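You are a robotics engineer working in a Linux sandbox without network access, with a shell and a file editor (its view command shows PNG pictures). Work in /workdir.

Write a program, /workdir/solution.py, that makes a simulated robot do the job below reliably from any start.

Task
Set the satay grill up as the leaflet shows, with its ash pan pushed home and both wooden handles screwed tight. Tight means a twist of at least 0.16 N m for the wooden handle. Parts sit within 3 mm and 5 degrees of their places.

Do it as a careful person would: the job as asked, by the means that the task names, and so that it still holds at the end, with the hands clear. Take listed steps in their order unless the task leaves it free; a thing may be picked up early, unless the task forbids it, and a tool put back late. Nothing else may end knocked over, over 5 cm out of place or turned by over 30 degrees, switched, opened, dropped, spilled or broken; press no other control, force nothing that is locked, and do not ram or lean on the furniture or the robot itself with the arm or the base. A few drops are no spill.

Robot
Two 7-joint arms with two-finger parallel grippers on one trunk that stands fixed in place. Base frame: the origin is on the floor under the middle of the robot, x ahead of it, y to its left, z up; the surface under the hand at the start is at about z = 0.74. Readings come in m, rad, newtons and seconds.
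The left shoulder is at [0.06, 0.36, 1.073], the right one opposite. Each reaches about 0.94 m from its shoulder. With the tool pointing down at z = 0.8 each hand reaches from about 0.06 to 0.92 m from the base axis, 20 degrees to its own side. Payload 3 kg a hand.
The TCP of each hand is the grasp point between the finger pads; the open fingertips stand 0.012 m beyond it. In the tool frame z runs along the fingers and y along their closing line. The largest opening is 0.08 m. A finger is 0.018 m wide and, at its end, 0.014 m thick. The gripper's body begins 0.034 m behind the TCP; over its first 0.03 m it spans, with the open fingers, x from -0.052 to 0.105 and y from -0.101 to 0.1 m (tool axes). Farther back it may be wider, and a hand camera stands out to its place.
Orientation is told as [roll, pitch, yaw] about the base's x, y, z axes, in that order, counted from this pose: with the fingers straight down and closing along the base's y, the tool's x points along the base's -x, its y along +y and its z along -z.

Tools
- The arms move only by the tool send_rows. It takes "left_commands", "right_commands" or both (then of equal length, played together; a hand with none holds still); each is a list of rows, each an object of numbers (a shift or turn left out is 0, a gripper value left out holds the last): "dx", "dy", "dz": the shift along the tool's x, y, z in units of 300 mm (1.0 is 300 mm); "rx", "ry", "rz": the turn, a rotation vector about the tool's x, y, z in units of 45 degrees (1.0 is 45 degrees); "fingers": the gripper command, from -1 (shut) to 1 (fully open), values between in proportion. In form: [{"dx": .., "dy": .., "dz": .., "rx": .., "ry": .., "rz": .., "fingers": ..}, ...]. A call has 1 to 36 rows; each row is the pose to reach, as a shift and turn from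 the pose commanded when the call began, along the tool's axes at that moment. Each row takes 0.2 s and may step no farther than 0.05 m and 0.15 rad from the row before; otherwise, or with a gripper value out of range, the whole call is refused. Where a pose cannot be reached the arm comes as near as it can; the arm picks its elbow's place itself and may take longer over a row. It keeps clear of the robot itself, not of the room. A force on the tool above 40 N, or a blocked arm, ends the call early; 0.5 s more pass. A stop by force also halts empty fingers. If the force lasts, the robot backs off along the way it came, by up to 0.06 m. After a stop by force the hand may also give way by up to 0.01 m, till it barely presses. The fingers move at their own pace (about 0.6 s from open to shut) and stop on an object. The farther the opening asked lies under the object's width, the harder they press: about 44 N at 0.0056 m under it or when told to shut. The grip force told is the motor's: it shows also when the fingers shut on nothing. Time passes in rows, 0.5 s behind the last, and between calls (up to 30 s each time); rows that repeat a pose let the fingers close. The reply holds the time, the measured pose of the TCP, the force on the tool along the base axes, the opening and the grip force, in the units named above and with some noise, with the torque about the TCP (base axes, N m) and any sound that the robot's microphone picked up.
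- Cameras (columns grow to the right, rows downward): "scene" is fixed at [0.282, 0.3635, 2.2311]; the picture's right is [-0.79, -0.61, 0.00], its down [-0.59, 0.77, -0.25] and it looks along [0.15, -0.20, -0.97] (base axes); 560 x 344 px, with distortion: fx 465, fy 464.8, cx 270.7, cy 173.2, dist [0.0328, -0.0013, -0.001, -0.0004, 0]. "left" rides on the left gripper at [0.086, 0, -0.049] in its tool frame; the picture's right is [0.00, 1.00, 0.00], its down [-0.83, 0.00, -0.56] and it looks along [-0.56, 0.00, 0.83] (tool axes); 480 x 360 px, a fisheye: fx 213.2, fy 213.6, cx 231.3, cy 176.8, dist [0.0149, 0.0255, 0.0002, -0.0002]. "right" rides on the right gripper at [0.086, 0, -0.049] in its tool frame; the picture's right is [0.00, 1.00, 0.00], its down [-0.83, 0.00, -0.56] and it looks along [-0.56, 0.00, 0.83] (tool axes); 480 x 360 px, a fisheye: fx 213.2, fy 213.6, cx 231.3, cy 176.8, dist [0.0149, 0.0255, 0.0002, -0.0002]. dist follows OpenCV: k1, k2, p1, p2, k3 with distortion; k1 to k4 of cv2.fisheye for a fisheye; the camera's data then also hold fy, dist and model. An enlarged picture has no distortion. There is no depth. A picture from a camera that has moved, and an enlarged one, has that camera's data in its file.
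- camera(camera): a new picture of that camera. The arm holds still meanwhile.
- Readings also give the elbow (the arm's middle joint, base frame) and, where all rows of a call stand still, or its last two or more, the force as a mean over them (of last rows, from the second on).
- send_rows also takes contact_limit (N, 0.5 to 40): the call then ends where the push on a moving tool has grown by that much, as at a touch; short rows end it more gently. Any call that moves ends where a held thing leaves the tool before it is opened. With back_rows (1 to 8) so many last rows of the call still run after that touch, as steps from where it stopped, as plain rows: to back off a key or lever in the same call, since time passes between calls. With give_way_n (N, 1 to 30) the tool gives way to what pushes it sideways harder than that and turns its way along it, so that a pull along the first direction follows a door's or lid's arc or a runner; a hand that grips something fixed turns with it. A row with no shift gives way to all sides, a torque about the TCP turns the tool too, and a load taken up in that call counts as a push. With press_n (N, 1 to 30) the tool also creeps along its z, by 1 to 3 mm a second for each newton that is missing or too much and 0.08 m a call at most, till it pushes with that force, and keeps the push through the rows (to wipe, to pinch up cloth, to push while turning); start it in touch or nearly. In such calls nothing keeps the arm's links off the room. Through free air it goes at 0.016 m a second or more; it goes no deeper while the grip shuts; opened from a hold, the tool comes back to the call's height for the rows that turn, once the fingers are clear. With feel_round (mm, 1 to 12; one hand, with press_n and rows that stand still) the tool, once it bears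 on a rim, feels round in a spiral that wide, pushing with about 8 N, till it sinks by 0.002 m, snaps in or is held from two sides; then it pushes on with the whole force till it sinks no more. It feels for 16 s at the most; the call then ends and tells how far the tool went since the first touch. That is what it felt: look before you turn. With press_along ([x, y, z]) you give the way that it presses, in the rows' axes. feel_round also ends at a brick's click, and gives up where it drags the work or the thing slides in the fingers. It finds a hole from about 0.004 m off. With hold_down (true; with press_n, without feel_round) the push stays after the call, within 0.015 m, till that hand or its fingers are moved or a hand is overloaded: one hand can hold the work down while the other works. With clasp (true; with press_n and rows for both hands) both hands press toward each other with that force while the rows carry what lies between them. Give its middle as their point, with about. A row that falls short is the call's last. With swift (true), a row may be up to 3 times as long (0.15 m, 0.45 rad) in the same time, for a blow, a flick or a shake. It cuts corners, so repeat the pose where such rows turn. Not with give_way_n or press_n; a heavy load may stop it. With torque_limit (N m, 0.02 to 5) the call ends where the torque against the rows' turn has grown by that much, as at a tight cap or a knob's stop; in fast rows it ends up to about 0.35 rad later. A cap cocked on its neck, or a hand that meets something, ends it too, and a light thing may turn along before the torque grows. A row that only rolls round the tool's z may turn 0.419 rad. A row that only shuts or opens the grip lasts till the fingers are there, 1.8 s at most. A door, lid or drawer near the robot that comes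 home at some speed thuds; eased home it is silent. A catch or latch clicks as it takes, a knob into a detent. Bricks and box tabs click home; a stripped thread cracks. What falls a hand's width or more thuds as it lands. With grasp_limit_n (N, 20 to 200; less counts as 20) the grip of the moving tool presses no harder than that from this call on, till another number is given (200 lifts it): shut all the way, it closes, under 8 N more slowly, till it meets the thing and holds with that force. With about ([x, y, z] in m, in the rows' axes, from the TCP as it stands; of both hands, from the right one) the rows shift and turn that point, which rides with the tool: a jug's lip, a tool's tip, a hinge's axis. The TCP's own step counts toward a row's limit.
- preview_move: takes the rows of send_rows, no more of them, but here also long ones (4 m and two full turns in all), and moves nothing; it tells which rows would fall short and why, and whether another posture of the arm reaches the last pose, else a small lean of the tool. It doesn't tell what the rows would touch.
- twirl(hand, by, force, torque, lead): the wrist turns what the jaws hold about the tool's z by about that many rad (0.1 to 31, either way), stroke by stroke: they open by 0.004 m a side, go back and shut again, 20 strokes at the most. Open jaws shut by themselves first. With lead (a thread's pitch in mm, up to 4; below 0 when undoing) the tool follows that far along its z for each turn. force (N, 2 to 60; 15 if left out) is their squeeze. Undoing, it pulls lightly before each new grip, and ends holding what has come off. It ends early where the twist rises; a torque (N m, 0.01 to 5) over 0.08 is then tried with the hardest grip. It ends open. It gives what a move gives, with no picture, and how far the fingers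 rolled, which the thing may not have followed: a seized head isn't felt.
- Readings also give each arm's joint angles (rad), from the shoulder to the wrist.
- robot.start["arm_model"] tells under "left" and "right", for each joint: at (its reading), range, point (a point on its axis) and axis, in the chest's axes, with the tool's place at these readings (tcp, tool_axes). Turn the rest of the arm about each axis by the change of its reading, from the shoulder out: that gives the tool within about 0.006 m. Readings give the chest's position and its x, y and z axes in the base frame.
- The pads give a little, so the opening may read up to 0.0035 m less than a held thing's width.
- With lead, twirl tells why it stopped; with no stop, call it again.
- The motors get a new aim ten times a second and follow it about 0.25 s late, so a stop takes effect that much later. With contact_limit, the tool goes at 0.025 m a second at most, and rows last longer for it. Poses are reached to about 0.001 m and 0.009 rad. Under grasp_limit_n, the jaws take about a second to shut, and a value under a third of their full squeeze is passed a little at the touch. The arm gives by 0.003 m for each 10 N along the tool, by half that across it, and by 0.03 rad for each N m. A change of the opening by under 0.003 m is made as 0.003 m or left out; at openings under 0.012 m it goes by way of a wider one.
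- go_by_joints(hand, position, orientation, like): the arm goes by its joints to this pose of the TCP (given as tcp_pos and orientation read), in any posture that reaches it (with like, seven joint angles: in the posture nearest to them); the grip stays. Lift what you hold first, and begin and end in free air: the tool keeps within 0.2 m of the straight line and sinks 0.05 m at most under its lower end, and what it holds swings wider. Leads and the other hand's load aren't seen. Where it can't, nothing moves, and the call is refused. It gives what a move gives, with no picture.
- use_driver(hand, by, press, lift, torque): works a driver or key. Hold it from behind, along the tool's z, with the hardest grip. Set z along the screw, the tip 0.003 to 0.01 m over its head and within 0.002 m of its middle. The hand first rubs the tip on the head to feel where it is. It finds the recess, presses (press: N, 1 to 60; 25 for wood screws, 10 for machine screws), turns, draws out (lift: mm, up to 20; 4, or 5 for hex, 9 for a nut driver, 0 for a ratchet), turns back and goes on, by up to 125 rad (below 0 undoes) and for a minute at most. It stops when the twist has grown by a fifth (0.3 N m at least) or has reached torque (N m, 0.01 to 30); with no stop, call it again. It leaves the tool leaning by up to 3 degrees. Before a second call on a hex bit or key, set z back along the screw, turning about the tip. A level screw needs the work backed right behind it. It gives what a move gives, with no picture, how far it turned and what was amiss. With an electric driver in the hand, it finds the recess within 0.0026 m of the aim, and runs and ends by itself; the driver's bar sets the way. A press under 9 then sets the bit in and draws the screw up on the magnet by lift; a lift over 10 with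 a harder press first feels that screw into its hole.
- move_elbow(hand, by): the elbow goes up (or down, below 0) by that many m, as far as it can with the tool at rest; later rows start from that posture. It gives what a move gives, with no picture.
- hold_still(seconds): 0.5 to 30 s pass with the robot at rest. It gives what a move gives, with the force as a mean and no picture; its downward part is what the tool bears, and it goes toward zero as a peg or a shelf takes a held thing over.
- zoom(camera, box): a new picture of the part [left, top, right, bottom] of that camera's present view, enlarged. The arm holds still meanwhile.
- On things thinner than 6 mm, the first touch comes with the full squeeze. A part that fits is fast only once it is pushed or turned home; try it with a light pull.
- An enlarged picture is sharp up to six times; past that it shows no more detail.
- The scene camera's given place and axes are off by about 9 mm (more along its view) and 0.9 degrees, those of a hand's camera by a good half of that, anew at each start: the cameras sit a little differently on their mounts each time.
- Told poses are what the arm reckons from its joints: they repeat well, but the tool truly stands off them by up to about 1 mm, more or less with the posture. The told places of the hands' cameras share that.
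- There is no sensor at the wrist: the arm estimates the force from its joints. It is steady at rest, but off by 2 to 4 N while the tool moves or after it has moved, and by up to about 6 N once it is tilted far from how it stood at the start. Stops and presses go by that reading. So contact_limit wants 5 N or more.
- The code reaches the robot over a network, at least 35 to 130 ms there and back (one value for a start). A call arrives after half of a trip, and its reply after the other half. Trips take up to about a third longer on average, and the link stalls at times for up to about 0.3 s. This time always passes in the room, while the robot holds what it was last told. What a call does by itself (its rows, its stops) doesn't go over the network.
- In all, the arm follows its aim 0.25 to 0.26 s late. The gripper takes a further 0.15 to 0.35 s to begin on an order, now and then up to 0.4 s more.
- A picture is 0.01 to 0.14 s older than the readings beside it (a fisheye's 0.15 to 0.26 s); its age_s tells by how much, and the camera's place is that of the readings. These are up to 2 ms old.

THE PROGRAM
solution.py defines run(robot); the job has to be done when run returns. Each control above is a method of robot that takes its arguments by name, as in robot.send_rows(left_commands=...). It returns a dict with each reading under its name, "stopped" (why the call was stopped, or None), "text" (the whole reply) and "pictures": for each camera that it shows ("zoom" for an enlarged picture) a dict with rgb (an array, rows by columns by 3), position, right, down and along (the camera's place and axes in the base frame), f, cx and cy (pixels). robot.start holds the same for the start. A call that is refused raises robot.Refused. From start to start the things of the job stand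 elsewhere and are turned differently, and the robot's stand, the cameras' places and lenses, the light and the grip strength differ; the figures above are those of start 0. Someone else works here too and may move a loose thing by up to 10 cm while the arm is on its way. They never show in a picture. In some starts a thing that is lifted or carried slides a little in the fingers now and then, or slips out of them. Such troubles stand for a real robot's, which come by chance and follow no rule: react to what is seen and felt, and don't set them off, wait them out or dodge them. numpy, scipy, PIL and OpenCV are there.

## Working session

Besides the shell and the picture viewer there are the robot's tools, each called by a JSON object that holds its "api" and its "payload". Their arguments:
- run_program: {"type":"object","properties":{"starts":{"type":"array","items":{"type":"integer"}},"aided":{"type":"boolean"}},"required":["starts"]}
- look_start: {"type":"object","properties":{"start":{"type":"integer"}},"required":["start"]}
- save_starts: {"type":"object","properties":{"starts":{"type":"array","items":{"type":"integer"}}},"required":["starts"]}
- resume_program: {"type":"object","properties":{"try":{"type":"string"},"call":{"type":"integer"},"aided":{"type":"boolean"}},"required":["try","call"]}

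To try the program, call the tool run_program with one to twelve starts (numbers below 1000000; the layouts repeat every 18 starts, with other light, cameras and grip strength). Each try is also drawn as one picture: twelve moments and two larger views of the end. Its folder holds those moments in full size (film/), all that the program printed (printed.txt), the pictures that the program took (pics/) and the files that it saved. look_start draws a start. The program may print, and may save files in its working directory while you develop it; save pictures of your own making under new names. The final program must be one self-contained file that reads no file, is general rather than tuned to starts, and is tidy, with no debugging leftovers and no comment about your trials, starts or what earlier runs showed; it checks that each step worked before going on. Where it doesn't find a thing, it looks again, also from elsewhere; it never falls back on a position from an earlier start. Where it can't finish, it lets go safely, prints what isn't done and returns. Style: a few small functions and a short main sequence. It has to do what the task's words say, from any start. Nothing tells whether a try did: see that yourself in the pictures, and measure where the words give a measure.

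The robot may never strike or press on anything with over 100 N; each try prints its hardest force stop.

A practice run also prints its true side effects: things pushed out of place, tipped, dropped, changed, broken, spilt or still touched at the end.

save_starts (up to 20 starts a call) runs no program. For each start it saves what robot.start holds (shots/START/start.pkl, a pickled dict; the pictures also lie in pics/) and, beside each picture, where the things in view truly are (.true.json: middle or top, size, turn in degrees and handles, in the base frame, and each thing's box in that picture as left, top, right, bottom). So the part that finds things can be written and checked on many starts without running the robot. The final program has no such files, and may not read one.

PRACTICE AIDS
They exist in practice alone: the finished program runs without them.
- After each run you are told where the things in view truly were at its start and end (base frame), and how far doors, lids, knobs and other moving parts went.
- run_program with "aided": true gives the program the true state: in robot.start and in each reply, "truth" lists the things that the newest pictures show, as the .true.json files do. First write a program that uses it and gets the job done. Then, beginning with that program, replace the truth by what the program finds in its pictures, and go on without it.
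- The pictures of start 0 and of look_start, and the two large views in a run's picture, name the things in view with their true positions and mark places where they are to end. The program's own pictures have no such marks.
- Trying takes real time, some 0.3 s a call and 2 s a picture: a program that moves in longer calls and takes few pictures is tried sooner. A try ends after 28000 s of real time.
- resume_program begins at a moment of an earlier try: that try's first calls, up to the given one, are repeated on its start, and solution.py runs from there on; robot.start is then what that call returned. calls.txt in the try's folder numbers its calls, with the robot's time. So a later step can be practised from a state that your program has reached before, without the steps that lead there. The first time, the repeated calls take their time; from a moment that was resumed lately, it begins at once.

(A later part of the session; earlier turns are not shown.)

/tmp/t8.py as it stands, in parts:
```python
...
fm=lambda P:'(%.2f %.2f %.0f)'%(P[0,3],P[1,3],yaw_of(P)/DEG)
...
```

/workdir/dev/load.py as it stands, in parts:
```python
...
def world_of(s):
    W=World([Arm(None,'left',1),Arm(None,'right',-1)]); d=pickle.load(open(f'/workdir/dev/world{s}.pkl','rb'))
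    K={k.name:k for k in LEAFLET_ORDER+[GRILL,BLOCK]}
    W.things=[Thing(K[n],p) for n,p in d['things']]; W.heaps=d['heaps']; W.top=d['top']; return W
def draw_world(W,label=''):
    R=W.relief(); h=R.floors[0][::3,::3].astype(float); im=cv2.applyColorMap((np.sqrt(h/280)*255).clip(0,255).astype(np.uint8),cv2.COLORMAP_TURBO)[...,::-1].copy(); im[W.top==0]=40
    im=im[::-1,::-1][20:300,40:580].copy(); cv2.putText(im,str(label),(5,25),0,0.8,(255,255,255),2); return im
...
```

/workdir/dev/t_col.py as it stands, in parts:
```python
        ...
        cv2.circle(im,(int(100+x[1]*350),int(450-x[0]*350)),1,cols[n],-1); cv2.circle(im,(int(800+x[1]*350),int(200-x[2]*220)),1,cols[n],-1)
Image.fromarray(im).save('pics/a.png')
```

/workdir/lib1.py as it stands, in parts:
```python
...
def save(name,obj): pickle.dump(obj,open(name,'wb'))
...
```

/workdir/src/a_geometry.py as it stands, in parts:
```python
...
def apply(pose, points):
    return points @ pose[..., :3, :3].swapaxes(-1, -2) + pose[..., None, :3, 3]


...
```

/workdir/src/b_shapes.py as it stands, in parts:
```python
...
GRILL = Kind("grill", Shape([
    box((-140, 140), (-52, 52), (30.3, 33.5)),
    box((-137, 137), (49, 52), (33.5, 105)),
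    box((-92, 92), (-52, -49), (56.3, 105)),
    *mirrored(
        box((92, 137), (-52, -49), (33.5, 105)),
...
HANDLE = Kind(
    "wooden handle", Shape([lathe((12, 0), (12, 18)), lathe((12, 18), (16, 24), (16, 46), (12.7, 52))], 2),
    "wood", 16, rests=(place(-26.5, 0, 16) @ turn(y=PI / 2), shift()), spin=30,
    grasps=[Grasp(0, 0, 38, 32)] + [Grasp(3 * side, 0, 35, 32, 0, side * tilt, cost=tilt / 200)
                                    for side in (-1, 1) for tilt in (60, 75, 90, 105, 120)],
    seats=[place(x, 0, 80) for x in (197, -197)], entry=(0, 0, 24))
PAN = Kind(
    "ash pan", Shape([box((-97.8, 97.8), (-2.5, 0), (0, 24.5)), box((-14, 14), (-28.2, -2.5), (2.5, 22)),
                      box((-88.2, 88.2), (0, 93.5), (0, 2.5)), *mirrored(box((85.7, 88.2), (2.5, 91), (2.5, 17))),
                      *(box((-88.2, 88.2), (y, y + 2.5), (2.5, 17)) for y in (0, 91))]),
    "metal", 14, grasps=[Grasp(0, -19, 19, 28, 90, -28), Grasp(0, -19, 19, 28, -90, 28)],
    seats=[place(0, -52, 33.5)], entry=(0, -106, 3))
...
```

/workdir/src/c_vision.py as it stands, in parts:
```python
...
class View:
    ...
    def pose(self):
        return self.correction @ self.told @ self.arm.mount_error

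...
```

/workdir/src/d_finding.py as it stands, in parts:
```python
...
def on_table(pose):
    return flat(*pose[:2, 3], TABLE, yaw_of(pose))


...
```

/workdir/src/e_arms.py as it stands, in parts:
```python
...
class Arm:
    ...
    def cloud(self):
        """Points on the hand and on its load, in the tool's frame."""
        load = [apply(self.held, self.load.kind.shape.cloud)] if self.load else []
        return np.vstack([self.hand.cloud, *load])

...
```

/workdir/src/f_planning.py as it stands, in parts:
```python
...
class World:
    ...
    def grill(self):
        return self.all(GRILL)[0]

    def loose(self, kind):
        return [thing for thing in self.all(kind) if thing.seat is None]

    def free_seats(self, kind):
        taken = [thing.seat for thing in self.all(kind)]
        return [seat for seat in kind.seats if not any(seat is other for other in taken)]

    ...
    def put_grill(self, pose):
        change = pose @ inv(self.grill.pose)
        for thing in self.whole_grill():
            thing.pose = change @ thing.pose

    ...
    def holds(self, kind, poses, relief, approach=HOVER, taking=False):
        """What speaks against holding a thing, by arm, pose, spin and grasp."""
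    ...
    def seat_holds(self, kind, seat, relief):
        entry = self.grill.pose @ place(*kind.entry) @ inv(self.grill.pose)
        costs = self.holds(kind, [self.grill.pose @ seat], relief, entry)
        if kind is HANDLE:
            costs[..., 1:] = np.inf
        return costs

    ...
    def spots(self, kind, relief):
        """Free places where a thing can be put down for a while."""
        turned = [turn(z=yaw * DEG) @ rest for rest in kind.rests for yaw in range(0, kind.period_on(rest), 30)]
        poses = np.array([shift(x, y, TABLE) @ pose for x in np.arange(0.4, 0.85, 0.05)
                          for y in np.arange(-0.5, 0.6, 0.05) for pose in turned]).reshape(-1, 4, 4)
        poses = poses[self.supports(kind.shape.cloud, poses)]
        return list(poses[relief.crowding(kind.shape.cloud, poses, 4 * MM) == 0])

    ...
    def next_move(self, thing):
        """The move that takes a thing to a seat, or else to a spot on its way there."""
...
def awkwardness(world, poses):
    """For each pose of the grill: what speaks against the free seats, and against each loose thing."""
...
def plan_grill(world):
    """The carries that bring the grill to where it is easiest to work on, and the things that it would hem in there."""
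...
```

```bash
cd /workdir; cat src/f_*.py
```

```text
# ---------------------------------------------------------------- planning

MARGINS = (2, 5, 9, 14)
CROWDING = np.array([np.inf, 3, 1, 0.3, 0])
HOVER = shift(z=0.06)
RELAY_COST = 5


class Relief:
    """The heights of things on a millimetre grid, grown by several margins."""

    def __init__(self, things, heaps):
        heights = np.zeros(3 * np.array(heaps.shape), np.uint16)
        solids = [apply(thing.pose, solid) for thing in things for solid in thing.kind.shape.solids]
        for solid in sorted(solids, key=lambda solid: solid[:, 2].max()):
            corners = ((solid[:, :2] - CORNER) / MM).round().astype(np.int32)[:, ::-1]
            cv2.fillConvexPoly(heights, cv2.convexHull(corners), round((solid[:, 2].max() - TABLE) / MM))
        heights = np.maximum(heights, heaps.astype(np.uint16).repeat(3, 0).repeat(3, 1))
        self.floors = []
        for margin, more in zip(MARGINS, np.diff(MARGINS, prepend=0)):
            heights = cv2.dilate(heights, disc(more))
            self.floors.append(np.where(heights > 0, heights + margin, 3))

    def crowding(self, cloud, poses, over=0.0):
        """How much speaks against each pose of the points; without end where they would touch."""
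        poses = (shift(*-CORNER, over - TABLE) @ np.reshape(poses, (-1, 4, 4)) / MM).astype(np.float32)
        result = np.zeros(len(poses))
        for i, pose in enumerate(poses):
            x, y, z = pose[:3, :3] @ cloud.T.astype(np.float32) + pose[:3, 3:]
            cells = np.ravel_multi_index((x.astype(int), y.astype(int)), self.floors[0].shape, mode="clip")
            result[i] = CROWDING[sum((z >= floor.take(cells)).all() for floor in self.floors)]
        return result


def raised(pose, height):
    return shift(z=max(0, height - pose[2, 3])) @ pose


def find_way(arm, start, target, relief, cloud, other, lowest=0.06):
    """The lowest way for the hand and its load that keeps clear of all and of the other arm."""
    if relief.crowding(cloud, target) == np.inf:
        return None
    for height, long_way in product(TABLE + np.arange(lowest, 0.32, 0.025), (False, True)):
        a, b = raised(start, height), raised(target, height)
        across = [a, *sweep(a, b, long_way)]
        if relief.crowding(cloud, [a, b]).max() > 0.3:
            continue
        path = [*straight(start, a), *across, b, *straight(b, target)]
        posture = arm.posture(path)
        smooth = abs(np.diff(posture.joints, axis=0)).max() < 0.6
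        if (smooth and posture.slack[1:].min() > min(0, posture.slack[0]) and apart(posture.balls, other).min() > 0.01
                and relief.crowding(cloud, across).max() <= 0.3):
            return path
    return None


@dataclass
class Move:
    """One hand takes a thing from one pose to another, which may be its seat."""
    thing: Thing
    arm: Arm
    grasp: Grasp
    start: np.ndarray
    end: np.ndarray
    seat: np.ndarray = None


class World:
    """What is known of the table, and what the arms can do there."""

    def __init__(self, arms):
        self.arms, self.things, self.heaps, self.top = arms, [], np.zeros(CELLS.shape[:2]), None

    def all(self, kind):
        return [thing for thing in self.things if thing.kind is kind]

    @property
    def grill(self):
        return self.all(GRILL)[0]

    def loose(self, kind):
        return [thing for thing in self.all(kind) if thing.seat is None]

    def free_seats(self, kind):
        taken = [thing.seat for thing in self.all(kind)]
        return [seat for seat in kind.seats if not any(seat is other for other in taken)]

    def whole_grill(self):
        return [thing for thing in self.things if thing.kind is GRILL or thing.seat is not None]

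    def put_grill(self, pose):
        change = pose @ inv(self.grill.pose)
        for thing in self.whole_grill():
            thing.pose = change @ thing.pose

    def others(self, *things):
        return [thing for thing in self.things if thing not in things]

    def blocks(self, thing):
        """What may hide a thing from a camera."""
        loads = {arm.load: arm.pose @ arm.held for arm in self.arms if arm.load}
        bodies = [(other.kind.shape, loads.get(other, other.pose)) for other in self.others(thing)]
        return bodies + [(arm.hand, arm.pose) for arm in self.arms]

    def relief(self, *without):
        return Relief(self.others(*without), self.heaps)

    def other_arm(self, arm):
        return self.arms[arm is self.arms[0]]

    def strain(self, arm, tools):
        """How much speaks against each pose for the arm; without end where it is out of reach."""
        posture = arm.posture(tools)
        fine = (posture.slack > 0.1) & (apart(posture.balls, self.other_arm(arm).parked_balls) > 0.03)
        return np.where(fine, 3 * (1 - posture.slack) ** 2 + posture.span ** 2, np.inf)

    def holds(self, kind, poses, relief, approach=HOVER, taking=False):
        """What speaks against holding a thing, by arm, pose, spin and grasp."""
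        total = np.full((2, len(poses), len(kind.spins), len(kind.grasps)), np.inf)
        for grasp, costs in zip(kind.grasps, np.moveaxis(total, -1, 0)):
            hand, tools = hand_shape(grasp.opening), np.array(poses)[:, None] @ kind.spins @ (grasp.taking if taking else grasp.pose)
            worth = apply(tools, np.vstack(hand.solids))[..., 2].min(-1) > TABLE + 3 * MM
            for arm, cost in zip(self.arms, costs):
                cost[worth] = np.maximum(self.strain(arm, tools[worth]), self.strain(arm, approach @ tools[worth]))
            worth = np.isfinite(costs).any(0)
            costs[:, worth] += grasp.cost + relief.crowding(hand.cloud, tools[worth])
        return total

    def seat_holds(self, kind, seat, relief):
        entry = self.grill.pose @ place(*kind.entry) @ inv(self.grill.pose)
        costs = self.holds(kind, [self.grill.pose @ seat], relief, entry)
        if kind is HANDLE:
            costs[..., 1:] = np.inf
        return costs

    def supports(self, cloud, poses):
        cells = ((apply(np.asarray(poses), cloud[::10])[..., :2] - CORNER) / CELL).astype(int)
        inner = cv2.erode(self.top, disc(5))
        return inner.take(np.ravel_multi_index(cells.T, inner.shape, mode="clip")).all(0)

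    def spots(self, kind, relief):
        """Free places where a thing can be put down for a while."""
        turned = [turn(z=yaw * DEG) @ rest for rest in kind.rests for yaw in range(0, kind.period_on(rest), 30)]
        poses = np.array([shift(x, y, TABLE) @ pose for x in np.arange(0.4, 0.85, 0.05)
                          for y in np.arange(-0.5, 0.6, 0.05) for pose in turned]).reshape(-1, 4, 4)
        poses = poses[self.supports(kind.shape.cloud, poses)]
        return list(poses[relief.crowding(kind.shape.cloud, poses, 4 * MM) == 0])

    def workable(self, thing, relief, starts, ends, poses, seats):
        """The best pair of holds between which there is a way, as a move with its cost."""
        kind = thing.kind
        total = starts[:, :, :, None, :] + ends[:, :, None, :, :]
        order = np.argsort(total, axis=None)[:40]
        for a, p, first, last, g in zip(*np.unravel_index(order[np.isfinite(total.flat[order])], total.shape)):
            arm, grasp = self.arms[a], kind.grasps[g]
            move = Move(thing, arm, grasp, thing.pose @ kind.spins[first], poses[p] @ kind.spins[last], seats[p])
            cloud = np.vstack([hand_shape(round(grasp.width)).cloud, apply(inv(grasp.pose), kind.shape.cloud)])
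            if find_way(arm, HOVER @ move.start @ grasp.taking, self.entry(move) @ grasp.pose, relief, cloud,
                        self.other_arm(arm).parked_balls):
                return total[a, p, first, last, g], move
        return np.inf, None

    def entry(self, move):
        """The pose from which the thing goes straight to the move's end."""
        if move.seat is None:
            return shift(z=0.03) @ move.end
        return self.grill.pose @ place(*move.thing.kind.entry) @ inv(self.grill.pose) @ move.end

    def next_move(self, thing):
        """The move that takes a thing to a seat, or else to a spot on its way there."""
        kind, relief, seats = thing.kind, self.relief(thing), self.free_seats(thing.kind)
        starts = self.holds(kind, [thing.pose], relief, taking=True)
        ends = np.concatenate([self.seat_holds(kind, seat, relief) for seat in seats], 1)
        direct = self.workable(thing, relief, starts, ends, [self.grill.pose @ seat for seat in seats], seats)
        if direct[0] < 2 * RELAY_COST or not np.isfinite(starts).any():
            return direct
        spots = self.spots(kind, relief) + [self.grill.pose @ RING] * (kind is HANDLE and bool(self.free_seats(POT)))
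        if not spots:
            return direct
        stops, onward = self.holds(kind, spots, relief), ends.min((1, 2), keepdims=True)
        for _ in range(2):
            rest = (stops + onward).min((0, 2, 3), keepdims=True) + RELAY_COST
            onward = np.minimum(onward, (stops + rest).min((1, 2), keepdims=True))
        detour = norm(np.array(spots)[:, :2, 3] - self.grill.pose[:2, 3], axis=1)[:, None, None]
        relayed = self.workable(thing, relief, starts, stops + rest + detour, spots, [None] * len(spots))
        return min(direct, relayed, key=lambda found: found[0])

    def move_away(self, things, points):
        """A move that takes the first of the things that can be moved well away from the points."""
        for thing in things:
            kind, relief = thing.kind, self.relief(thing)
            spots = [spot for spot in self.spots(kind, relief) if norm(points - spot[:3, 3], axis=1).min() > 0.1 + kind.shape.radius]
            if spots:
                starts = self.holds(kind, [thing.pose], relief, taking=True)
                move = self.workable(thing, relief, starts, self.holds(kind, spots, relief), spots, [None] * len(spots))[1]
                if move:
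                    return move
        return None

    def plan_move(self, kind):
        """The best move toward a seat for a thing of that kind, or else one that makes room for it."""
        move = min(map(self.next_move, self.loose(kind)), key=lambda found: found[0])[1]
        if move:
            return move
        entries = [self.grill.pose @ place(*kind.entry) @ seat for seat in self.free_seats(kind)]
        room = apply(np.array([self.loose(kind)[0].pose, *entries]), kind.shape.cloud).reshape(-1, 3)
        gaps = {other: cdist(apply(other.pose, other.kind.shape.cloud[::5]), room).min()
                for later in LEAFLET_ORDER for other in self.loose(later) if other is not self.loose(kind)[0]}
        return self.move_away(sorted((other for other in gaps if gaps[other] < 0.1), key=gaps.get),
                              np.vstack([room, apply(self.grill.pose, GRILL.shape.cloud)]))


# ---------------------------------------------------------------- planning to carry the grill

# Grips come in sets for opposite walls; either hand may take either set of a pair.
WALL_GRIPS = np.array([
    [Grasp(side * x, side * y, 100 + abs(tilt) / 10, 3, yaw, tilt).pose for yaw in yaws for tilt in (0, -30, 30)]
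    for x, y, yaws in [(138.5, 0, (90, -90))] + [(x, y, (0, 180)) for x in (70, 90) for y in (-50.5, 50.5)]
    for side in (1, -1)])
TILT_COSTS = np.array([0, 1, 1, 0, 1, 1])
CARRY_COST, UNWORKABLE = 6, 40


@dataclass
class Carry:
    """Both hands take the grill by opposite walls and carry it through these poses."""
    grips: list
    path: np.ndarray


def two_hand_costs(world, poses, relief):
    """What speaks against holding the grill: by pose, and by pair of walls, left grip and right grip."""
    hand, own = hand_shape(14).cloud, Relief(world.whole_grill(), 0 * world.heaps)
    fixed = own.crowding(hand, world.grill.pose @ WALL_GRIPS.reshape(-1, 4, 4)).reshape(-1, 6) + TILT_COSTS
    opposite = np.arange(len(WALL_GRIPS)) ^ 1
    postures, costs = [], []
    for arm, walls in zip(world.arms, (slice(None), opposite)):
        tools = poses[:, None, None] @ WALL_GRIPS[walls]
        postures.append(arm.posture(tools))
        cost = np.where(postures[-1].slack > 0.15, 3 * (1 - postures[-1].slack) ** 2 + fixed[walls], np.inf)
        cost[np.isfinite(cost)] += relief.crowding(hand[::2], tools[np.isfinite(cost)])
        costs.append(cost)
    (left, right), total = postures, costs[0][..., None] + costs[1][..., None, :]
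    pose, wall, a, b = fine = np.nonzero(np.isfinite(total))
    room = apart(left.balls[pose, wall, a], right.balls[pose, wall, b])
    total[fine] += np.where(room > 0.015, 30 * (0.06 - room).clip(0), np.inf)
    return total.reshape(len(poses), -1)


def plan_carry(world, start, end, relief):
    """The easiest carry between two poses, if there is one."""
    steps = np.array([start, *straight(start, end, 0.012, 0.05)])
    cloud = np.vstack([apply(inv(world.grill.pose) @ thing.pose, thing.kind.shape.cloud) for thing in world.whole_grill()])
    for lift in (0.015, 0.035, 0.06):
        path = shift(z=lift) @ steps
        if relief.crowding(cloud, path).max() <= 1:
            costs = two_hand_costs(world, np.array([start, *path[::3], end]), relief).max(0)
            wall, a, b = np.unravel_index(costs.argmin(), (len(WALL_GRIPS), 6, 6))
            return Carry([WALL_GRIPS[wall, a], WALL_GRIPS[wall ^ 1, b]], path) if costs.min() < np.inf else None
    return None


def free_grill_poses(world, yaws, step, relief):
    poses = np.array([flat(x, y, TABLE, yaw * DEG) for x in np.arange(0.5, 0.8, step)
                      for y in np.arange(-0.1, 0.26, step) for yaw in yaws])
    cloud = GRILL.shape.cloud
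    poses = poses[world.supports(cloud[cloud[:, 2] < 0.03], poses)]
    return poses[relief.crowding(cloud, poses, 4 * MM) <= 1]


def seat_costs(world, poses, kind, seat, relief):
    """For each pose of the grill: what speaks against fitting a thing there, with a plain grasp."""
    tools = np.array([seat @ spin @ grasp.pose for spin in kind.spins for grasp in kind.grasps if not grasp.cost])
    slack = np.max([arm.posture(poses[:, None] @ tools).slack for arm in world.arms], (0, 2))
    crowding = relief.crowding(kind.shape.cloud[::3], poses @ place(*kind.entry) @ seat)
    return (np.where(slack > 0.2, 3 * (1 - slack) ** 2, np.inf) + crowding).clip(max=UNWORKABLE)


def pick_costs(world, poses, thing, relief, grill):
    """For each pose of the grill: what speaks against picking a loose thing up."""
    kind, into = thing.kind, world.grill.pose @ inv(poses)
    costs, best = world.holds(kind, [thing.pose], relief, taking=True).min((0, 1)), np.full(len(poses), 1.0 * UNWORKABLE)
    for spin, grasp in zip(*np.unravel_index(np.argsort(costs, axis=None), costs.shape)):
        tool, hand = thing.pose @ kind.spins[spin] @ kind.grasps[grasp].taking, hand_shape(kind.grasps[grasp].opening)
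        low, worse = hand.cloud[apply(tool, hand.cloud)[:, 2] < TABLE + 0.15][::2], best > costs[spin, grasp]
        best[worse] = np.minimum(best[worse], costs[spin, grasp] + grill.crowding(low, into[worse] @ tool))
    return best + UNWORKABLE * (grill.crowding(kind.shape.cloud[::3], into @ thing.pose, 4 * MM) > 1)


def awkwardness(world, poses):
    """For each pose of the grill: what speaks against the free seats, and against each loose thing."""
    seats, picks, grill = np.zeros(len(poses)), {}, Relief(world.whole_grill(), 0 * world.heaps)
    for rank, kind in enumerate(LEAFLET_ORDER):
        later = Relief([thing for other in LEAFLET_ORDER[rank + 1:] for thing in world.loose(other)], world.heaps)
        seats += sum(seat_costs(world, poses, kind, seat, later) for seat in world.free_seats(kind))
        picks.update({thing: pick_costs(world, poses, thing, later, grill) for thing in world.loose(kind)})
    return seats, picks


def plan_grill(world):
    """The carries that bring the grill to where it is easiest to work on, and the things that it would hem in there."""
    here, relief = world.grill.pose, world.relief(*world.whole_grill())
    ends = np.array([here, *free_grill_poses(world, (-100, -90, -80), 0.015, relief)])
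    poses = np.array([*ends, *free_grill_poses(world, (-15, 0, 15, 90, 165, 180, 195), 0.03, relief)])
    seats, picks = awkwardness(world, ends)
    finish = seats + sum(picks.values()) + 5 * UNWORKABLE * (ends[:, 1, 0] > -0.8)
    if finish[0] < finish.min() + CARRY_COST:
        return [], []
    holds = two_hand_costs(world, poses, relief)
    legs = np.array([(hold + holds).min(1) for hold in holds]) / 2 + CARRY_COST
    legs += 10 * norm(poses[:, None, :2, 3] - poses[:, :2, 3], axis=2)
    legs[poses[:, :2, 0] @ poses[:, :2, 0].T < -0.3] = np.inf
    for _ in range(30):
        costs, before = dijkstra(np.where(np.isfinite(legs), legs, 0), indices=0, return_predecessors=True)
        stop = last = np.argmin(costs[:len(ends)] + finish)
        carries = []
        while stop and (carry := plan_carry(world, poses[before[stop]], poses[stop], relief)):
            carries.insert(0, carry)
            stop = before[stop]
        if not stop:
            return carries, [thing for thing, cost in picks.items() if cost[last] >= UNWORKABLE > cost[0]]
        legs[before[stop], stop] = np.inf
    return [], []
```

```bash
cd /workdir; cat src/g_*.py; cat /tmp/t8.py; cat /tmp/all8.sh; cat dev/load.py
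```

```text
# ---------------------------------------------------------------- looking and travelling

LOOKOUTS = [(0.52, 0.12, 1.05, 0), (0.62, -0.08, 1.03, 55), (0.73, 0.06, 1.03, -180), (0.73, 0.42, 1.05, -90),
            (0.5, 0.52, 1.08, 0)]
SEARCH_ORDER = [GRATE, PAN, LOG, POT, LID, HANDLE, BAR]
WORK_SPACE = box((-215, 215), (-115, 60), (20, 150)) * MM
SEEN, GLIMPSED = 0.45, 0.25


def travel(world, arm, target):
    """Takes the hand and its load to a pose, if need be by way of its parking place."""
    relief, other = world.relief(arm.load), world.other_arm(arm).balls
    lowest = 0.06 if arm.load else 0.15
    for stops in ([target], [arm.parked, target]):
        ways = [find_way(arm, a, b, relief, arm.cloud, other, lowest) for a, b in zip([arm.pose, *stops], stops)]
        if all(ways):
            return arm.follow(sum(ways, []))
    raise Trouble(f"the {arm.name} hand has no clear way")


def park(world, *arms):
    for arm in arms:
        if gap(arm.pose, arm.parked)[0] > 0.01:
            travel(world, arm, arm.parked)
        if arm.reading("opening") < 0.075:
            arm.grip(0.08)


def look_round(world):
    views = []
    park(world, *world.arms)
    for arm in world.arms:
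        for x, y, z, yaw in LOOKOUTS:
            travel(world, arm, flat(x, arm.side * y + 0.03, z, arm.side * yaw * DEG) @ DOWN)
            views.append(arm.look())
        park(world, arm)
        views.append(arm.look())
    return views


def find_grill(world, views):
    """Finds the grill; the first time, it also serves to calibrate the cameras."""
    guesses = [guess for guess, _ in Overview(views).guesses(GRILL, 3)]
    if world.things:
        pose, share = max((fit_resting(GRILL, guess, views, []) for guess in [on_table(world.grill.pose), *guesses]),
                          key=lambda fit: fit[1])
    else:
        fits = [calibrate(views, guess) for guess in guesses]
        fits.append(calibrate(views, max(fits, key=lambda fit: fit[1])[0]))
        pose, share, errors = max(fits, key=lambda fit: fit[1])
        for arm in world.arms:
            arm.mount_error = errors[arm]
    if share < SEEN:
        raise Trouble("the grill was not found")
    return pose


def survey(world):
    """Finds everything anew."""
    views = look_round(world)
    pose = find_grill(world, views)
    if world.things:
        world.put_grill(pose)
    things, overview = world.whole_grill() or [Thing(GRILL, pose)], Overview(views)
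    for thing in things:
        overview.strike(thing)
    for kind in [kind for kind in SEARCH_ORDER for _ in kind.seats] + [BLOCK]:
        if sum(thing.kind is kind for thing in things) < max(1, len(kind.seats)) and (thing := overview.find(kind, things)):
            things.append(thing)
            overview.strike(thing)
    if things[-1].kind is BLOCK and not any(thing.kind is SHIELD for thing in things):
        block = things[-1].pose
        pose, share = fit_pose(SHIELD.shape, block @ place(0, 0, 8), views, block, (15, 1, 0, 0, 0, 0.5), [t.body for t in things])
        if share > SEEN:
            things.append(Thing(SHIELD, pose))
            overview.strike(things[-1])
    world.things, world.heaps, world.top = things, overview.heaps(), overview.top


def refit(world, thing, views):
    """Corrects the pose of a loose thing that should still be about where it was."""
    pose, share = fit_resting(thing.kind, thing.pose, views, world.others(thing), 2)
    if share < SEEN:
        raise Trouble(f"the {thing.kind.name} is no longer where it was")
    if thing is world.grill:
        world.put_grill(pose)
    else:
        thing.pose = pose


def fit_grill(world, view, slack):
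    level = on_table(world.grill.pose)
    spread = (slack, slack, 1.2, 0.2, 0.2, slack / 4)
    return fit_pose(GRILL.shape, level, [view], level @ place(0, 0, 70), spread, world.blocks(world.grill))


def look_at_grill(world, arm):
    """Refits the grill. Gives the arm's own view of it and one from the other arm that agrees with that."""
    own, side = arm.look(), world.other_arm(arm).zoom(apply(world.grill.pose, WORK_SPACE))
    from_side, share = fit_grill(world, side, 3)
    if share < SEEN:
        raise Trouble("the grill is no longer where it was")
    world.put_grill(from_side)
    pose, share = fit_grill(world, own, 1.5)
    if share > GLIMPSED:
        world.put_grill(pose)
        side.correction = pose @ inv(from_side)
    return [own, side]


def refit_load(world, arm, views):
    """Sees how the load lies between the fingers."""
    thing = arm.load
    as_before, slid = (fit_pose(thing.kind.shape, arm.pose @ arm.held, views, arm.pose, spread, world.blocks(thing))
                       for spread in ((1.2, 0.5, 1, 0.3, 1, 0.3), (6, 0.6, 4, 0.5, 5, 0.3)))
    pose, share = slid if slid[1] > as_before[1] else as_before
    if share < GLIMPSED:
        raise Trouble(f"the {thing.kind.name} does not lie well in the fingers")
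    thing.pose, arm.held = pose, inv(arm.pose) @ pose


def near(kind, pose, other, millimetres, degrees):
    distance, angle = gap(pose @ shift(*kind.shape.middle), other @ shift(*kind.shape.middle))
    return distance < millimetres * MM and angle < degrees * DEG


def check_seated(world, thing, views):
    """Whether a fitted thing is seen in its place. If it is seen elsewhere, it is loose again."""
    kind, axes = thing.kind, shift(*thing.middle) @ turn(z=yaw_of(world.grill.pose))
    pose, share = fit_pose(kind.shape, thing.pose, views, axes, (2, 2, 2, 1, 1, kind.spin > 30), world.blocks(thing))
    return share > GLIMPSED and near(kind, pose, thing.pose, 3, 4)


# ---------------------------------------------------------------- picking up and putting down

def pick(world, move):
    thing, arm, grasp = move.thing, move.arm, move.grasp
    thing.pose = move.start
    park(world, world.other_arm(arm))
    arm.grip(grasp.opening * MM)
    travel(world, arm, HOVER @ thing.pose @ grasp.taking)
    refit(world, thing, [arm.look()])
    arm.settle(shift(z=0.03) @ thing.pose @ grasp.taking)
    refit(world, thing, [arm.look()])
    if arm.feel(thing.pose @ grasp.taking) > 2 * MM:
        raise Trouble(f"the hand met something on its way to the {thing.kind.name}")
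    if not max(-6, 1 - grasp.width) < arm.grip(0) / MM - grasp.width < 3:
        raise Trouble(f"the fingers missed the {thing.kind.name}")
    arm.load, arm.held, arm.taken_at = thing, inv(grasp.pose), thing.pose
    arm.follow(straight(arm.pose, shift(z=0.03) @ arm.pose, 0.007))
    refit_load(world, arm, [arm.look()])


def release(arm, opening):
    arm.load.pose, arm.load = arm.pose @ arm.held, None
    arm.grip(opening * MM)


def withdraw(arm):
    arm.follow(straight(arm.pose, HOVER @ arm.pose, 0.012))


def put_aside(world, move):
    arm, thing = move.arm, move.thing
    travel(world, arm, shift(z=0.03) @ move.end @ inv(arm.held))
    refit_load(world, arm, [arm.look()])
    arm.settle(shift(z=0.015) @ move.end @ inv(arm.held))
    if arm.feel(shift(z=-1 * MM) @ move.end @ inv(arm.held)) > 5 * MM:
        raise Trouble(f"the {thing.kind.name} could not be put down")
    release(arm, move.grasp.opening)
    thing.pose = move.end
    withdraw(arm)


def line_up(world, arm, within):
    """Brings the load to a pose in the grill's frame, by sight."""
    for _ in range(4):
        refit_load(world, arm, look_at_grill(world, arm))
        close = near(arm.load.kind, arm.load.pose, world.grill.pose @ within, 2.5, 1.5)
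        arm.settle(world.grill.pose @ within @ inv(arm.held))
        if close:
            return
    raise Trouble(f"the {arm.load.kind.name} could not be lined up")


def push_home(world, arm, within):
    """Pushes the load lightly into its place and looks whether it is there."""
    kind = arm.load.kind
    arm.feel(world.grill.pose @ place(*-2.5 * unit(np.array(kind.entry))) @ within @ inv(arm.held))
    refit_load(world, arm, look_at_grill(world, arm))
    return near(kind, arm.load.pose, world.grill.pose @ within, 2.8, 3)


def feel_onto_stud(world, arm, within):
    seat = world.grill.pose @ within
    if arm.feel(shift(z=4 * MM) @ seat @ inv(arm.held)) > 3 * MM:
        arm.link.call("send_rows", **{f"{arm.name}_commands": [{}] * 4}, press_n=10, feel_round=4)
    return (arm.pose @ arm.held)[2, 3] - seat[2, 3] < 7 * MM


def insert(world, arm, within):
    """Takes the load into its place. Where that fails, it backs out the way it came."""
    kind = arm.load.kind
    for _ in range(3):
        line_up(world, arm, place(*kind.entry) @ within)
        outside = arm.pose
        with suppress(Trouble):
            if (feel_onto_stud if kind is HANDLE else push_home)(world, arm, within):
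                return
        arm.follow(straight(arm.pose, outside, 0.004))
    raise Trouble(f"the {kind.name} did not go into its place")


def screw_tight(arm, handle):
    arm.settle(flat(*handle.pose[:3, 3], yaw_of(handle.pose)) @ HANDLE.grasps[0].pose)
    for _ in range(3):
        if "rose to the torque" in arm.link.call("twirl", hand=arm.name, by=25, lead=1.25, torque=0.3)["text"]:
            return
    raise Trouble("the handle did not get tight")


def fit_in(world, move):
    arm, thing = move.arm, move.thing
    within = inv(world.grill.pose) @ move.end
    travel(world, arm, world.entry(move) @ inv(arm.held))
    insert(world, arm, within)
    release(arm, move.grasp.opening)
    if thing.kind is HANDLE:
        screw_tight(arm, thing)
    thing.pose, thing.seat = world.grill.pose @ within, move.seat
    withdraw(arm)
    if not check_seated(world, thing, look_at_grill(world, arm)):
        print(f"the {thing.kind.name} does not sit well")


def carry_grill(world, carry):
    """Both hands take the grill by its walls and set it down elsewhere."""
    grill, hands = world.grill, list(zip(world.arms, carry.grips))
    world.put_grill(on_table(grill.pose))
    park(world, *world.arms)
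    for arm, grip in hands:
        arm.grip(14 * MM)
        travel(world, arm, HOVER @ grill.pose @ grip)
    refit(world, grill, [arm.look() for arm in world.arms])
    for arm, grip in hands:
        arm.settle(shift(z=0.035) @ grill.pose @ grip)
        if arm.feel(grill.pose @ grip) > 2 * MM:
            raise Trouble("the hand met something on its way to the grill's wall")
    if not all([0.5 * MM < arm.grip(0) < 6 * MM for arm in world.arms]):
        raise Trouble("the fingers missed the grill's wall")
    end = on_table(carry.path[-1])
    poses = [*straight(grill.pose, carry.path[0], 0.004), *carry.path, *straight(carry.path[-1], end, 0.004)]
    stopped = world.arms[0].link.drive({arm: [pose @ inv(grill.pose) @ arm.pose for pose in poses] for arm in world.arms})
    if stopped:
        raise Trouble(f"the grill could not be carried ({stopped})")
    world.put_grill(end)
    for arm in world.arms:
        arm.grip(14 * MM)
    for arm in world.arms:
        withdraw(arm)
    refit(world, grill, [arm.look() for arm in world.arms])


def let_go(world):
    """Sets down what a hand still holds, if it can where it came from, and takes the hands up."""
    for arm in world.arms:
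        if arm.load and arm.reading("opening") > 1 * MM:
            with suppress(Trouble):
                travel(world, arm, shift(z=0.03) @ arm.taken_at @ inv(arm.held))
            arm.feel(shift(z=TABLE - 2 * MM - apply(arm.pose, arm.cloud)[:, 2].min()) @ arm.pose)
        arm.load = None
        arm.grip(min(0.08, max(arm.reading("opening") + 8 * MM, 14 * MM)))
    for arm in world.arms:
        with suppress(Trouble):
            arm.follow(straight(arm.pose, raised(arm.pose, TABLE + 0.19), 0.012))


def perform(world, move):
    pick(world, move)
    (put_aside if move.seat is None else fit_in)(world, move)


def bring_grill_near(world):
    """Carries the grill to where the hands can work on it, after clearing away what it would hem in."""
    for _ in range(5):
        carries, hemmed_in = plan_grill(world)
        way = [apply(pose, GRILL.shape.cloud[::10]) for carry in carries for pose in carry.path]
        move = hemmed_in and world.move_away(hemmed_in, np.vstack(way))
        if not move:
            break
        perform(world, move)
    for carry in carries:
        carry_grill(world, carry)


def install(world, kind):
    """Brings all things of a kind to their seats."""
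    for _ in range(10):
        if not world.free_seats(kind):
            return
        if not world.loose(kind):
            raise Trouble(f"a {kind.name} was not found")
        move = world.plan_move(kind)
        if move is None:
            break
        perform(world, move)
    raise Trouble(f"no way was found to fit the {kind.name}")
exec(open('/workdir/dev/load.py').read()); exec(source('abcdefg'))
fm=lambda P:'(%.2f %.2f %.0f)'%(P[0,3],P[1,3],yaw_of(P)/DEG)
def perform(W,m):
    t=m.thing; g=[i for i,x in enumerate(t.kind.grasps) if x is m.grasp][0]
    out.append('%s %s%d%s'%(t.kind.name.split()[-1][:3],m.arm.name[0],g,'' if m.seat is not None else '>%.2f,%.2f'%tuple(m.end[:2,3]))); t.pose,t.seat=m.end,m.seat
def carry_grill(W,c):
    out.append('CARRY %s %s %.0f'%(fm(c.path[-1]),(c.grips[0][:3,3]*1000).round().astype(int).tolist(),(c.path[0][2,3]-TABLE)*1000)); W.put_grill(on_table(c.path[-1]))
def rehearse(W):
    bring_grill_near(W); im=draw_world(W,s)
    for kind in LEAFLET_ORDER:
        if kind is BAR: bring_grill_near(W)
        try: install(W,kind)
        except Trouble as e:
            out.append(kind.name+' FAIL')
            for t in W.loose(kind): t.seat=W.free_seats(kind)[0]; t.pose=W.grill.pose@t.seat
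    return im
if __name__=='__main__':
  ims=[]
  for s in map(int,sys.argv[1:]):
    W=world_of(s); out=[fm(W.grill.pose)]; t0=time.time(); ims.append(rehearse(W))
    print(s,' | '.join(out),round(time.time()-t0),flush=True)
  sheet(ims,'pics/w%s.png'%sys.argv[1],3,False)
cd /workdir; export OMP_NUM_THREADS=1 OPENBLAS_NUM_THREADS=1; python /tmp/t8.py 0 1 2 3 4 5 6 7 8 > /tmp/a1.txt 2>&1 & python /tmp/t8.py 9 10 11 12 13 14 15 16 17 > /tmp/a2.txt 2>&1; wait; cat /tmp/a1.txt /tmp/a2.txt | sed 's/, /,/g; s/ | /|/g' | cut -c1-620
import sys,pickle,time,glob; sys.path.insert(0,'/workdir')
def source(parts='abcdefgh'): return ''.join(open(f).read() for f in sorted(glob.glob('/workdir/src/[%s]_*.py'%parts)))
def survey(s): return pickle.load(open(f'/workdir/runs/012_start{s}/survey.pkl' if s<9 else f'/workdir/runs/013_start{s+18}/survey.pkl','rb'))
from PIL import Image
def sheet(ims,name,cols=3,rot=True):
    import numpy as np
    ims=[i[::-1,::-1] if rot else i for i in ims]
    h=max(i.shape[0] for i in ims); w=max(i.shape[1] for i in ims)
    ims=[np.pad(i,((0,h-i.shape[0]),(0,w-i.shape[1]),(0,0))) for i in ims]
    while len(ims)%cols: ims.append(np.zeros_like(ims[0]))
    Image.fromarray(np.vstack([np.hstack(ims[i:i+cols]) for i in range(0,len(ims),cols)])).save(name)
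def true_pose(t):
    n=t['name'].split()[-1]; P=flat(*t['centre'][:2],t['foot_top_z'][0],t['yaw']*DEG)
    if n=='grill': return n,GRILL,P@shift(y=0.0295)
    if n=='pan': return n,PAN,P@shift(y=-0.033)
    if n=='handle': return n,HANDLE,(flat(*t['centre'],t['yaw']*DEG)@turn(y=-PI/2) if t['tilt']>45 else flat(*t['centre'],0))@shift(z=-0.0265)
    if n=='block': return n,BLOCK,P@turn(z=PI/2)
    S=dict(grate=GRATE,log=LOG,bar=BAR,shield=SHIELD,pot=POT,lid=LID).get(n)
    return n,S,P
def all_truth(D):
    T={}
    for v in D:
        for t in v.get('truth') or []: T[(t['name'],tuple(t['centre']))]=t
    return [x for x in map(true_pose,T.values()) if x[1]]
class FakeArm:
    def __init__(s,name): import numpy as np; s.name=name; s.side=1 if name=='left' else -1; s.mount_error=np.eye(4); s.hand=hand_shape(80); s.table_tint=None
def views_of(s,tags=('park',0,1,2,3,4)):
    A={n:FakeArm(n) for n in('left','right')}; D=[v for v in survey(s) if v['tag'] in tags]
    return [View(v['pic'],A[v['hand']]) for v in D],list(A.values()),all_truth([v for v in survey(s) if v['tag']!='leaflet'])
def world_of(s):
    W=World([Arm(None,'left',1),Arm(None,'right',-1)]); d=pickle.load(open(f'/workdir/dev/world{s}.pkl','rb'))
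    K={k.name:k for k in LEAFLET_ORDER+[GRILL,BLOCK]}
    W.things=[Thing(K[n],p) for n,p in d['things']]; W.heaps=d['heaps']; W.top=d['top']; return W
def draw_world(W,label=''):
    R=W.relief(); h=R.floors[0][::3,::3].astype(float); im=cv2.applyColorMap((np.sqrt(h/280)*255).clip(0,255).astype(np.uint8),cv2.COLORMAP_TURBO)[...,::-1].copy(); im[W.top==0]=40
    im=im[::-1,::-1][20:300,40:580].copy(); cv2.putText(im,str(label),(5,25),0,0.8,(255,255,255),2); return im
def load_pic(path):
    import json, numpy as np
    d=json.load(open(path.replace('.png','.json'))); d['rgb']=np.array(Image.open(path).convert('RGB')); return d
def overlay(view,bodies,box=None,k=3):
    import numpy as np, cv2
    im=cv2.resize(view.picture['rgb'],None,fx=k,fy=k,interpolation=cv2.INTER_CUBIC); im=(255*(im/255.)**0.7).astype(np.uint8)
    for (shape,pose),col in zip(bodies,[(255,0,0),(0,255,0),(0,255,255),(255,0,255),(255,255,0)]*4):
        P=inv(view.pose)@pose; i=shape.outline(inv(P)[:3,3]); pts=apply(P,shape.points[i]); pts=pts[pts[:,2]>0.005]
        for u,v in (view.pixels(pts)+0.5)*k-0.5: cv2.circle(im,(int(round(u)),int(round(v))),1,col,-1)
    return im if box is None else im[box[1]*k:box[3]*k,box[0]*k:box[2]*k]
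def run_views(run):
    """{call: View} for a run, with its calibration, and the fits that it made"""
    import numpy as np, os
    d=f'/workdir/runs/{run}'; calls=[int(l.split()[0]) for l in open(d+'/calls.txt') if l.split()[-1]=='camera']
    pics=[p for p in sorted(glob.glob(d+'/pics/*.png')) if not os.path.basename(p).startswith('000') and 'zoom' not in p]
    st=pickle.load(open(sorted(glob.glob(d+'/state*.pkl'))[0],'rb')); A={}
    for n,(m,t) in zip(('left','right'),st['arms']): A[n]=FakeArm(n); A[n].mount_error=m; A[n].table_tint=t
    class Lazy(dict):
        def __missing__(s,c):
            p=pics[calls.index(c)]; s[c]=View(load_pic(p),A[p.split('_')[-1][:-4]]); return s[c]
    V=Lazy(); V.calls=calls
    return V,pickle.load(open(d+'/fits.pkl','rb'))
def run_fits(run):
    """views, and fits as dicts with the true centre"""
    import re, numpy as np
    V,F=run_views(run); K={k.name:k for k in LEAFLET_ORDER+[GRILL,BLOCK]}; out=[]
    L=[l for l in open(f'/workdir/runs/{run}/log.txt') if '    fit ' in l]; assert len(L)==len(F)
    for f,l in zip(F,L):
        m=re.search(r'err (\[.*?\]) tilt (\S+)/\S+ yaw (\S+)/',l); k=K[f[1]]
        out.append(dict(call=f[0],kind=k,init=f[2],pose=f[3],axes=f[4],spread=f[5],who=l.split()[3],n=len(f[6]),more=f[8:],
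            true=None if not m else apply(f[3],k.shape.middle)[0]-np.array(eval(m[1]))*MM,tilt=m and float(m[2]),yaw=m and float(m[3])))
    return V,out
def recalibrate(run,V):
    G=pickle.load(open(sorted(glob.glob(f'/workdir/runs/{run}/state*.pkl'))[0],'rb'))['things'][0][1]
    W=[V[c] for c in V.calls[:12]]
    for v in W: v.hand=(hand_shape(80),v.tool)
    G,q,E=calibrate(W,G); G,q,E=max((G,q,E),calibrate(W,G),key=lambda r:r[1])
    for a,e in E.items(): a.mount_error=e
    return G

class Run:
    """A run of the newer log format: its views by call, and its fits with views, blocks and truth."""
    def __init__(s,run):
        import re, os, numpy as np
        s.d=d=f'/workdir/runs/{run}'; s.K={k.name:k for k in LEAFLET_ORDER+[GRILL,BLOCK]}
        s.calls=[int(l.split()[0]) for l in open(d+'/calls.txt') if l.split()[-1] in('camera','zoom')]
        s.pics=[p for p in sorted(glob.glob(d+'/pics/*.png')) if not os.path.basename(p).startswith('000')]
        s.calls=s.calls[-len(s.pics):]
        F=pickle.load(open(d+'/fits.pkl','rb')) or []; L=[l for l in open(d+'/log.txt') if '    fit ' in l]; assert len(L)==len(F); s.fits=[]; s.cache={}
        for f,l in zip(F,L):
            m=re.search(r'err (\[.*?\]) tilt (\S+)/\S+ yaw (\S+)/',l); k=s.K[f[1]]
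            s.fits.append(dict(call=f[0],kind=k,init=f[2],pose=f[3],axes=f[4],spread=f[5],who=l.split()[3],poses=f[6],tools=f[7],blocks=f[8],q=float(l.split(' q ')[1].split()[0]),
                true=None if not m else apply(f[3],k.shape.middle)[0]-np.array(eval(m[1]))*MM,tilt=m and float(m[2]),yaw=m and float(m[3])))
    def picture(s,c): return load_pic(s.pics[s.calls.index(c)])
    def blocks(s,f): return [(s.K[n].shape if isinstance(n,str) else hand_shape(n),P) for n,P in f['blocks']]
    def views(s,f):
        import numpy as np
        out=[]; i=s.calls.index(f['call'])
        for P,T in zip(f['poses'],f['tools']):
            c=min(s.calls[max(0,i-1):i+1][::-1],key=lambda c:round(norm(np.array(s.picture(c)['position'])-(T@CAMERA)[:3,3]),3))
            a=FakeArm('left'); v=View(s.picture(c),a); a.mount_error=inv(v.told)@P
            hands=[(n,B) for n,B in f['blocks'] if not isinstance(n,str) and norm(B[:3,3]-T[:3,3])<0.003]
            v.hand=(hand_shape(hands[0][0] if hands else f['kind'].grasps[0].opening//2*2 if f['kind'].grasps else 14),v.tool); out.append(v)
        return out
    def at(s,call,who=None): return [f for f in s.fits if f['call']==call and who in(None,f['who'])][-1]
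```

```bash
cd /workdir; cat > /tmp/l5.py <<'EOF'
exec(open('/tmp/t8.py').read().split("if __name__")[0])
W=world_of(5); out=[]
here=W.grill.pose.copy()
pan=W.loose(PAN)[0]
print('pan',fm(pan.pose),'grill',fm(here))
carries,h=plan_grill(W)
print([fm(c.path[-1]) for c in carries],h)
end=on_table(carries[-1].path[-1])
seats,picks=awkwardness(W,np.array([here,end]))
print(seats,{t.kind.name:c.round(1) for t,c in picks.items()})
W.put_grill(end)
for t in W.loose(HANDLE): t.seat=W.free_seats(HANDLE)[0]; t.pose=W.grill.pose@t.seat
relief=W.relief(pan)
print('starts',W.holds(PAN,[pan.pose],relief,taking=True).round(1).ravel())
print('ends',W.seat_holds(PAN,PAN.seats[0],relief).round(1).ravel())
print(len(W.spots(PAN,relief)))
print(W.next_move(pan))
Image.fromarray(draw_world(W)).save('pics/a.png')
EOF
python /tmp/l5.py
```

```text
pan (0.61 0.06 86) grill (0.82 0.04 -97)
['(0.71 0.05 -100)'] [Thing(kind=Kind(name='ash pan', shape=<__main__.Shape object at 0x7fcc421dc050>, colour='metal', height=14, rests=(array([[1., 0., 0., 0.],
       [0., 1., 0., 0.],
       [0., 0., 1., 0.],
       [0., 0., 0., 1.]]),), spin=360, grasps=[<__main__.Grasp object at 0x7fcc42da4d70>, <__main__.Grasp object at 0x7fcc42dbb070>], seats=[array([[ 1.    ,  0.    ,  0.    ,  0.    ],
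       [ 0.    ,  1.    ,  0.    , -0.052 ],
       [ 0.    ,  0.    ,  1.    ,  0.0335],
       [ 0.    ,  0.    ,  0.    ,  1.    ]])], entry=(0, -106, 3)), pose=array([[ 0.06548006, -0.99785388,  0.        ,  0.60550307],
       [ 0.99785388,  0.06548006,  0.        ,  0.06420027],
       [ 0.        ,  0.        ,  1.        ,  0.74      ],
       [ 0.        ,  0.        ,  0.        ,  1.        ]]), seat=None)]
[280.           0.28988504] {'wooden handle': array([0.5, 0.5]), 'ash pan': array([ 0.4, 40. ]), 'fire grate': array([0.5, 0.5]), 'charcoal log': array([0.2, 0.2]), 'skewer bar': array([0.3, 1.9]), 'wind shield': array([0.4, 0.4]), 'basting pot': array([0.2, 0.5]), 'pot lid': array([0.3, 0.3])}
starts [inf inf inf inf]
ends [3.3 3.3 3.3 3.3]
26
(inf, None)
```

View /workdir/pics/a.png

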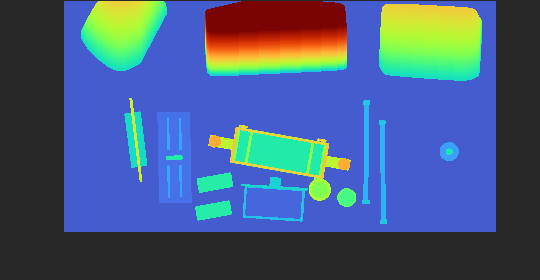

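```bash
cd /workdir; cat > /tmp/l5.py <<'EOF'
exec(open('/tmp/t8.py').read().split("if __name__")[0])
W=world_of(5); out=[]
pan=W.loose(PAN)[0]
carries,h=plan_grill(W)
way = np.vstack([apply(pose, GRILL.shape.cloud[::10]) for carry in carries for pose in carry.path])
relief=W.relief(pan)
sp=W.spots(PAN,relief)
print([(fm(s),round(norm(way-s[:3,3],axis=1).min(),2), round(cdist(apply(s,PAN.shape.cloud[::5]),way).min(),3)) for s in sp], PAN.shape.radius)
print(W.holds(PAN,sp,relief).min((2,3)).round(1))
print(W.holds(PAN,[pan.pose],relief,taking=True).round(1))
EOF
python /tmp/l5.py
```

```text
[('(0.55 -0.00 -90)', np.float64(0.09), np.float64(0.007)), ('(0.55 -0.00 -60)', np.float64(0.09), np.float64(0.017)), ('(0.55 0.05 -120)', np.float64(0.12), np.float64(0.028)), ('(0.55 0.05 -90)', np.float64(0.12), np.float64(0.028)), ('(0.55 0.05 -60)', np.float64(0.12), np.float64(0.028)), ('(0.55 0.10 -120)', np.float64(0.12), np.float64(0.028)), ('(0.55 0.55 -60)', np.float64(0.36), np.float64(0.26)), ('(0.60 -0.00 0)', np.float64(0.07), np.float64(0.021)), ('(0.60 -0.00 90)', np.float64(0.07), np.float64(0.037)), ('(0.60 -0.00 -120)', np.float64(0.07), np.float64(0.006)), ('(0.60 -0.00 -30)', np.float64(0.07), np.float64(0.019)), ('(0.60 0.05 0)', np.float64(0.07), np.float64(0.021)), ('(0.60 0.05 90)', np.float64(0.07), np.float64(0.041)), ('(0.60 0.05 180)', np.float64(0.07), np.float64(0.018)), ('(0.60 0.05 -150)', np.float64(0.07), np.float64(0.028)), ('(0.60 0.05 -120)', np.float64(0.07), np.float64(0.01)), ('(0.60 0.05 -90)', np.float64(0.07), np.float64(0.022)), ('(0.60 0.05 -60)', np.float64(0.07), np.float64(0.021)), ('(0.60 0.05 -30)', np.float64(0.07), np.float64(0.021)), ('(0.60 0.10 180)', np.float64(0.08), np.float64(0.024)), ('(0.60 0.10 -150)', np.float64(0.08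), np.float64(0.028)), ('(0.60 0.55 0)', np.float64(0.33), np.float64(0.298)), ('(0.60 0.55 90)', np.float64(0.33), np.float64(0.251)), ('(0.65 -0.00 30)', np.float64(0.05), np.float64(0.021)), ('(0.65 -0.00 60)', np.float64(0.05), np.float64(0.021)), ('(0.65 -0.00 90)', np.float64(0.05), np.float64(0.005)), ('(0.65 0.05 0)', np.float64(0.05), np.float64(0.021)), ('(0.65 0.05 30)', np.float64(0.05), np.float64(0.009)), ('(0.65 0.05 60)', np.float64(0.05), np.float64(0.021)), ('(0.65 0.05 90)', np.float64(0.05), np.float64(0.022)), ('(0.65 0.05 120)', np.float64(0.05), np.float64(0.009)), ('(0.65 0.10 150)', np.float64(0.05), np.float64(0.021)), ('(0.65 0.10 180)', np.float64(0.05), np.float64(0.021)), ('(0.65 0.15 180)', np.float64(0.05), np.float64(0.02)), ('(0.65 0.55 0)', np.float64(0.32), np.float64(0.282)), ('(0.65 0.55 30)', np.float64(0.32), np.float64(0.284)), ('(0.65 0.55 60)', np.float64(0.32), np.float64(0.26)), ('(0.70 -0.00 60)', np.float64(0.05), np.float64(0.006)), ('(0.70 0.05 60)', np.float64(0.05), np.float64(0.014)), ('(0.70 0.55 0)', np.float64(0.31), np.float64(0.274)), ('(0.70 0.55 30)', np.float64(0.31), np.float64(0.276)), ('(0.75 0.55 0)', np.float64(0.31), np.float64(0.274)), ('(0.80 -0.45 -90)', np.float64(0.29), np.float64(0.204)), ('(0.80 -0.40 -90)', np.float64(0.25), np.float64(0.161))] 0.10785186600147445
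[[0.2 0.3 1.8 0.2 0.2 inf inf inf 1.5 0.4 0.7 0.4 0.7 0.5 0.5 0.8 0.2 0.3
  0.3 inf inf inf inf inf inf inf inf inf inf inf inf inf 3.3 inf inf inf
  inf inf inf inf inf inf inf inf]
 [0.2 0.9 0.3 0.2 0.4 1.3 inf inf 1.5 0.3 0.5 0.3 2.7 0.5 0.4 0.3 0.3 0.3
  0.3 inf 1.4 inf inf inf inf inf inf inf inf inf inf inf inf inf inf inf
  inf inf inf inf inf inf 1.3 0.3]]
[[[[0.4 0.4]]]


 [[[inf inf]]]]
```

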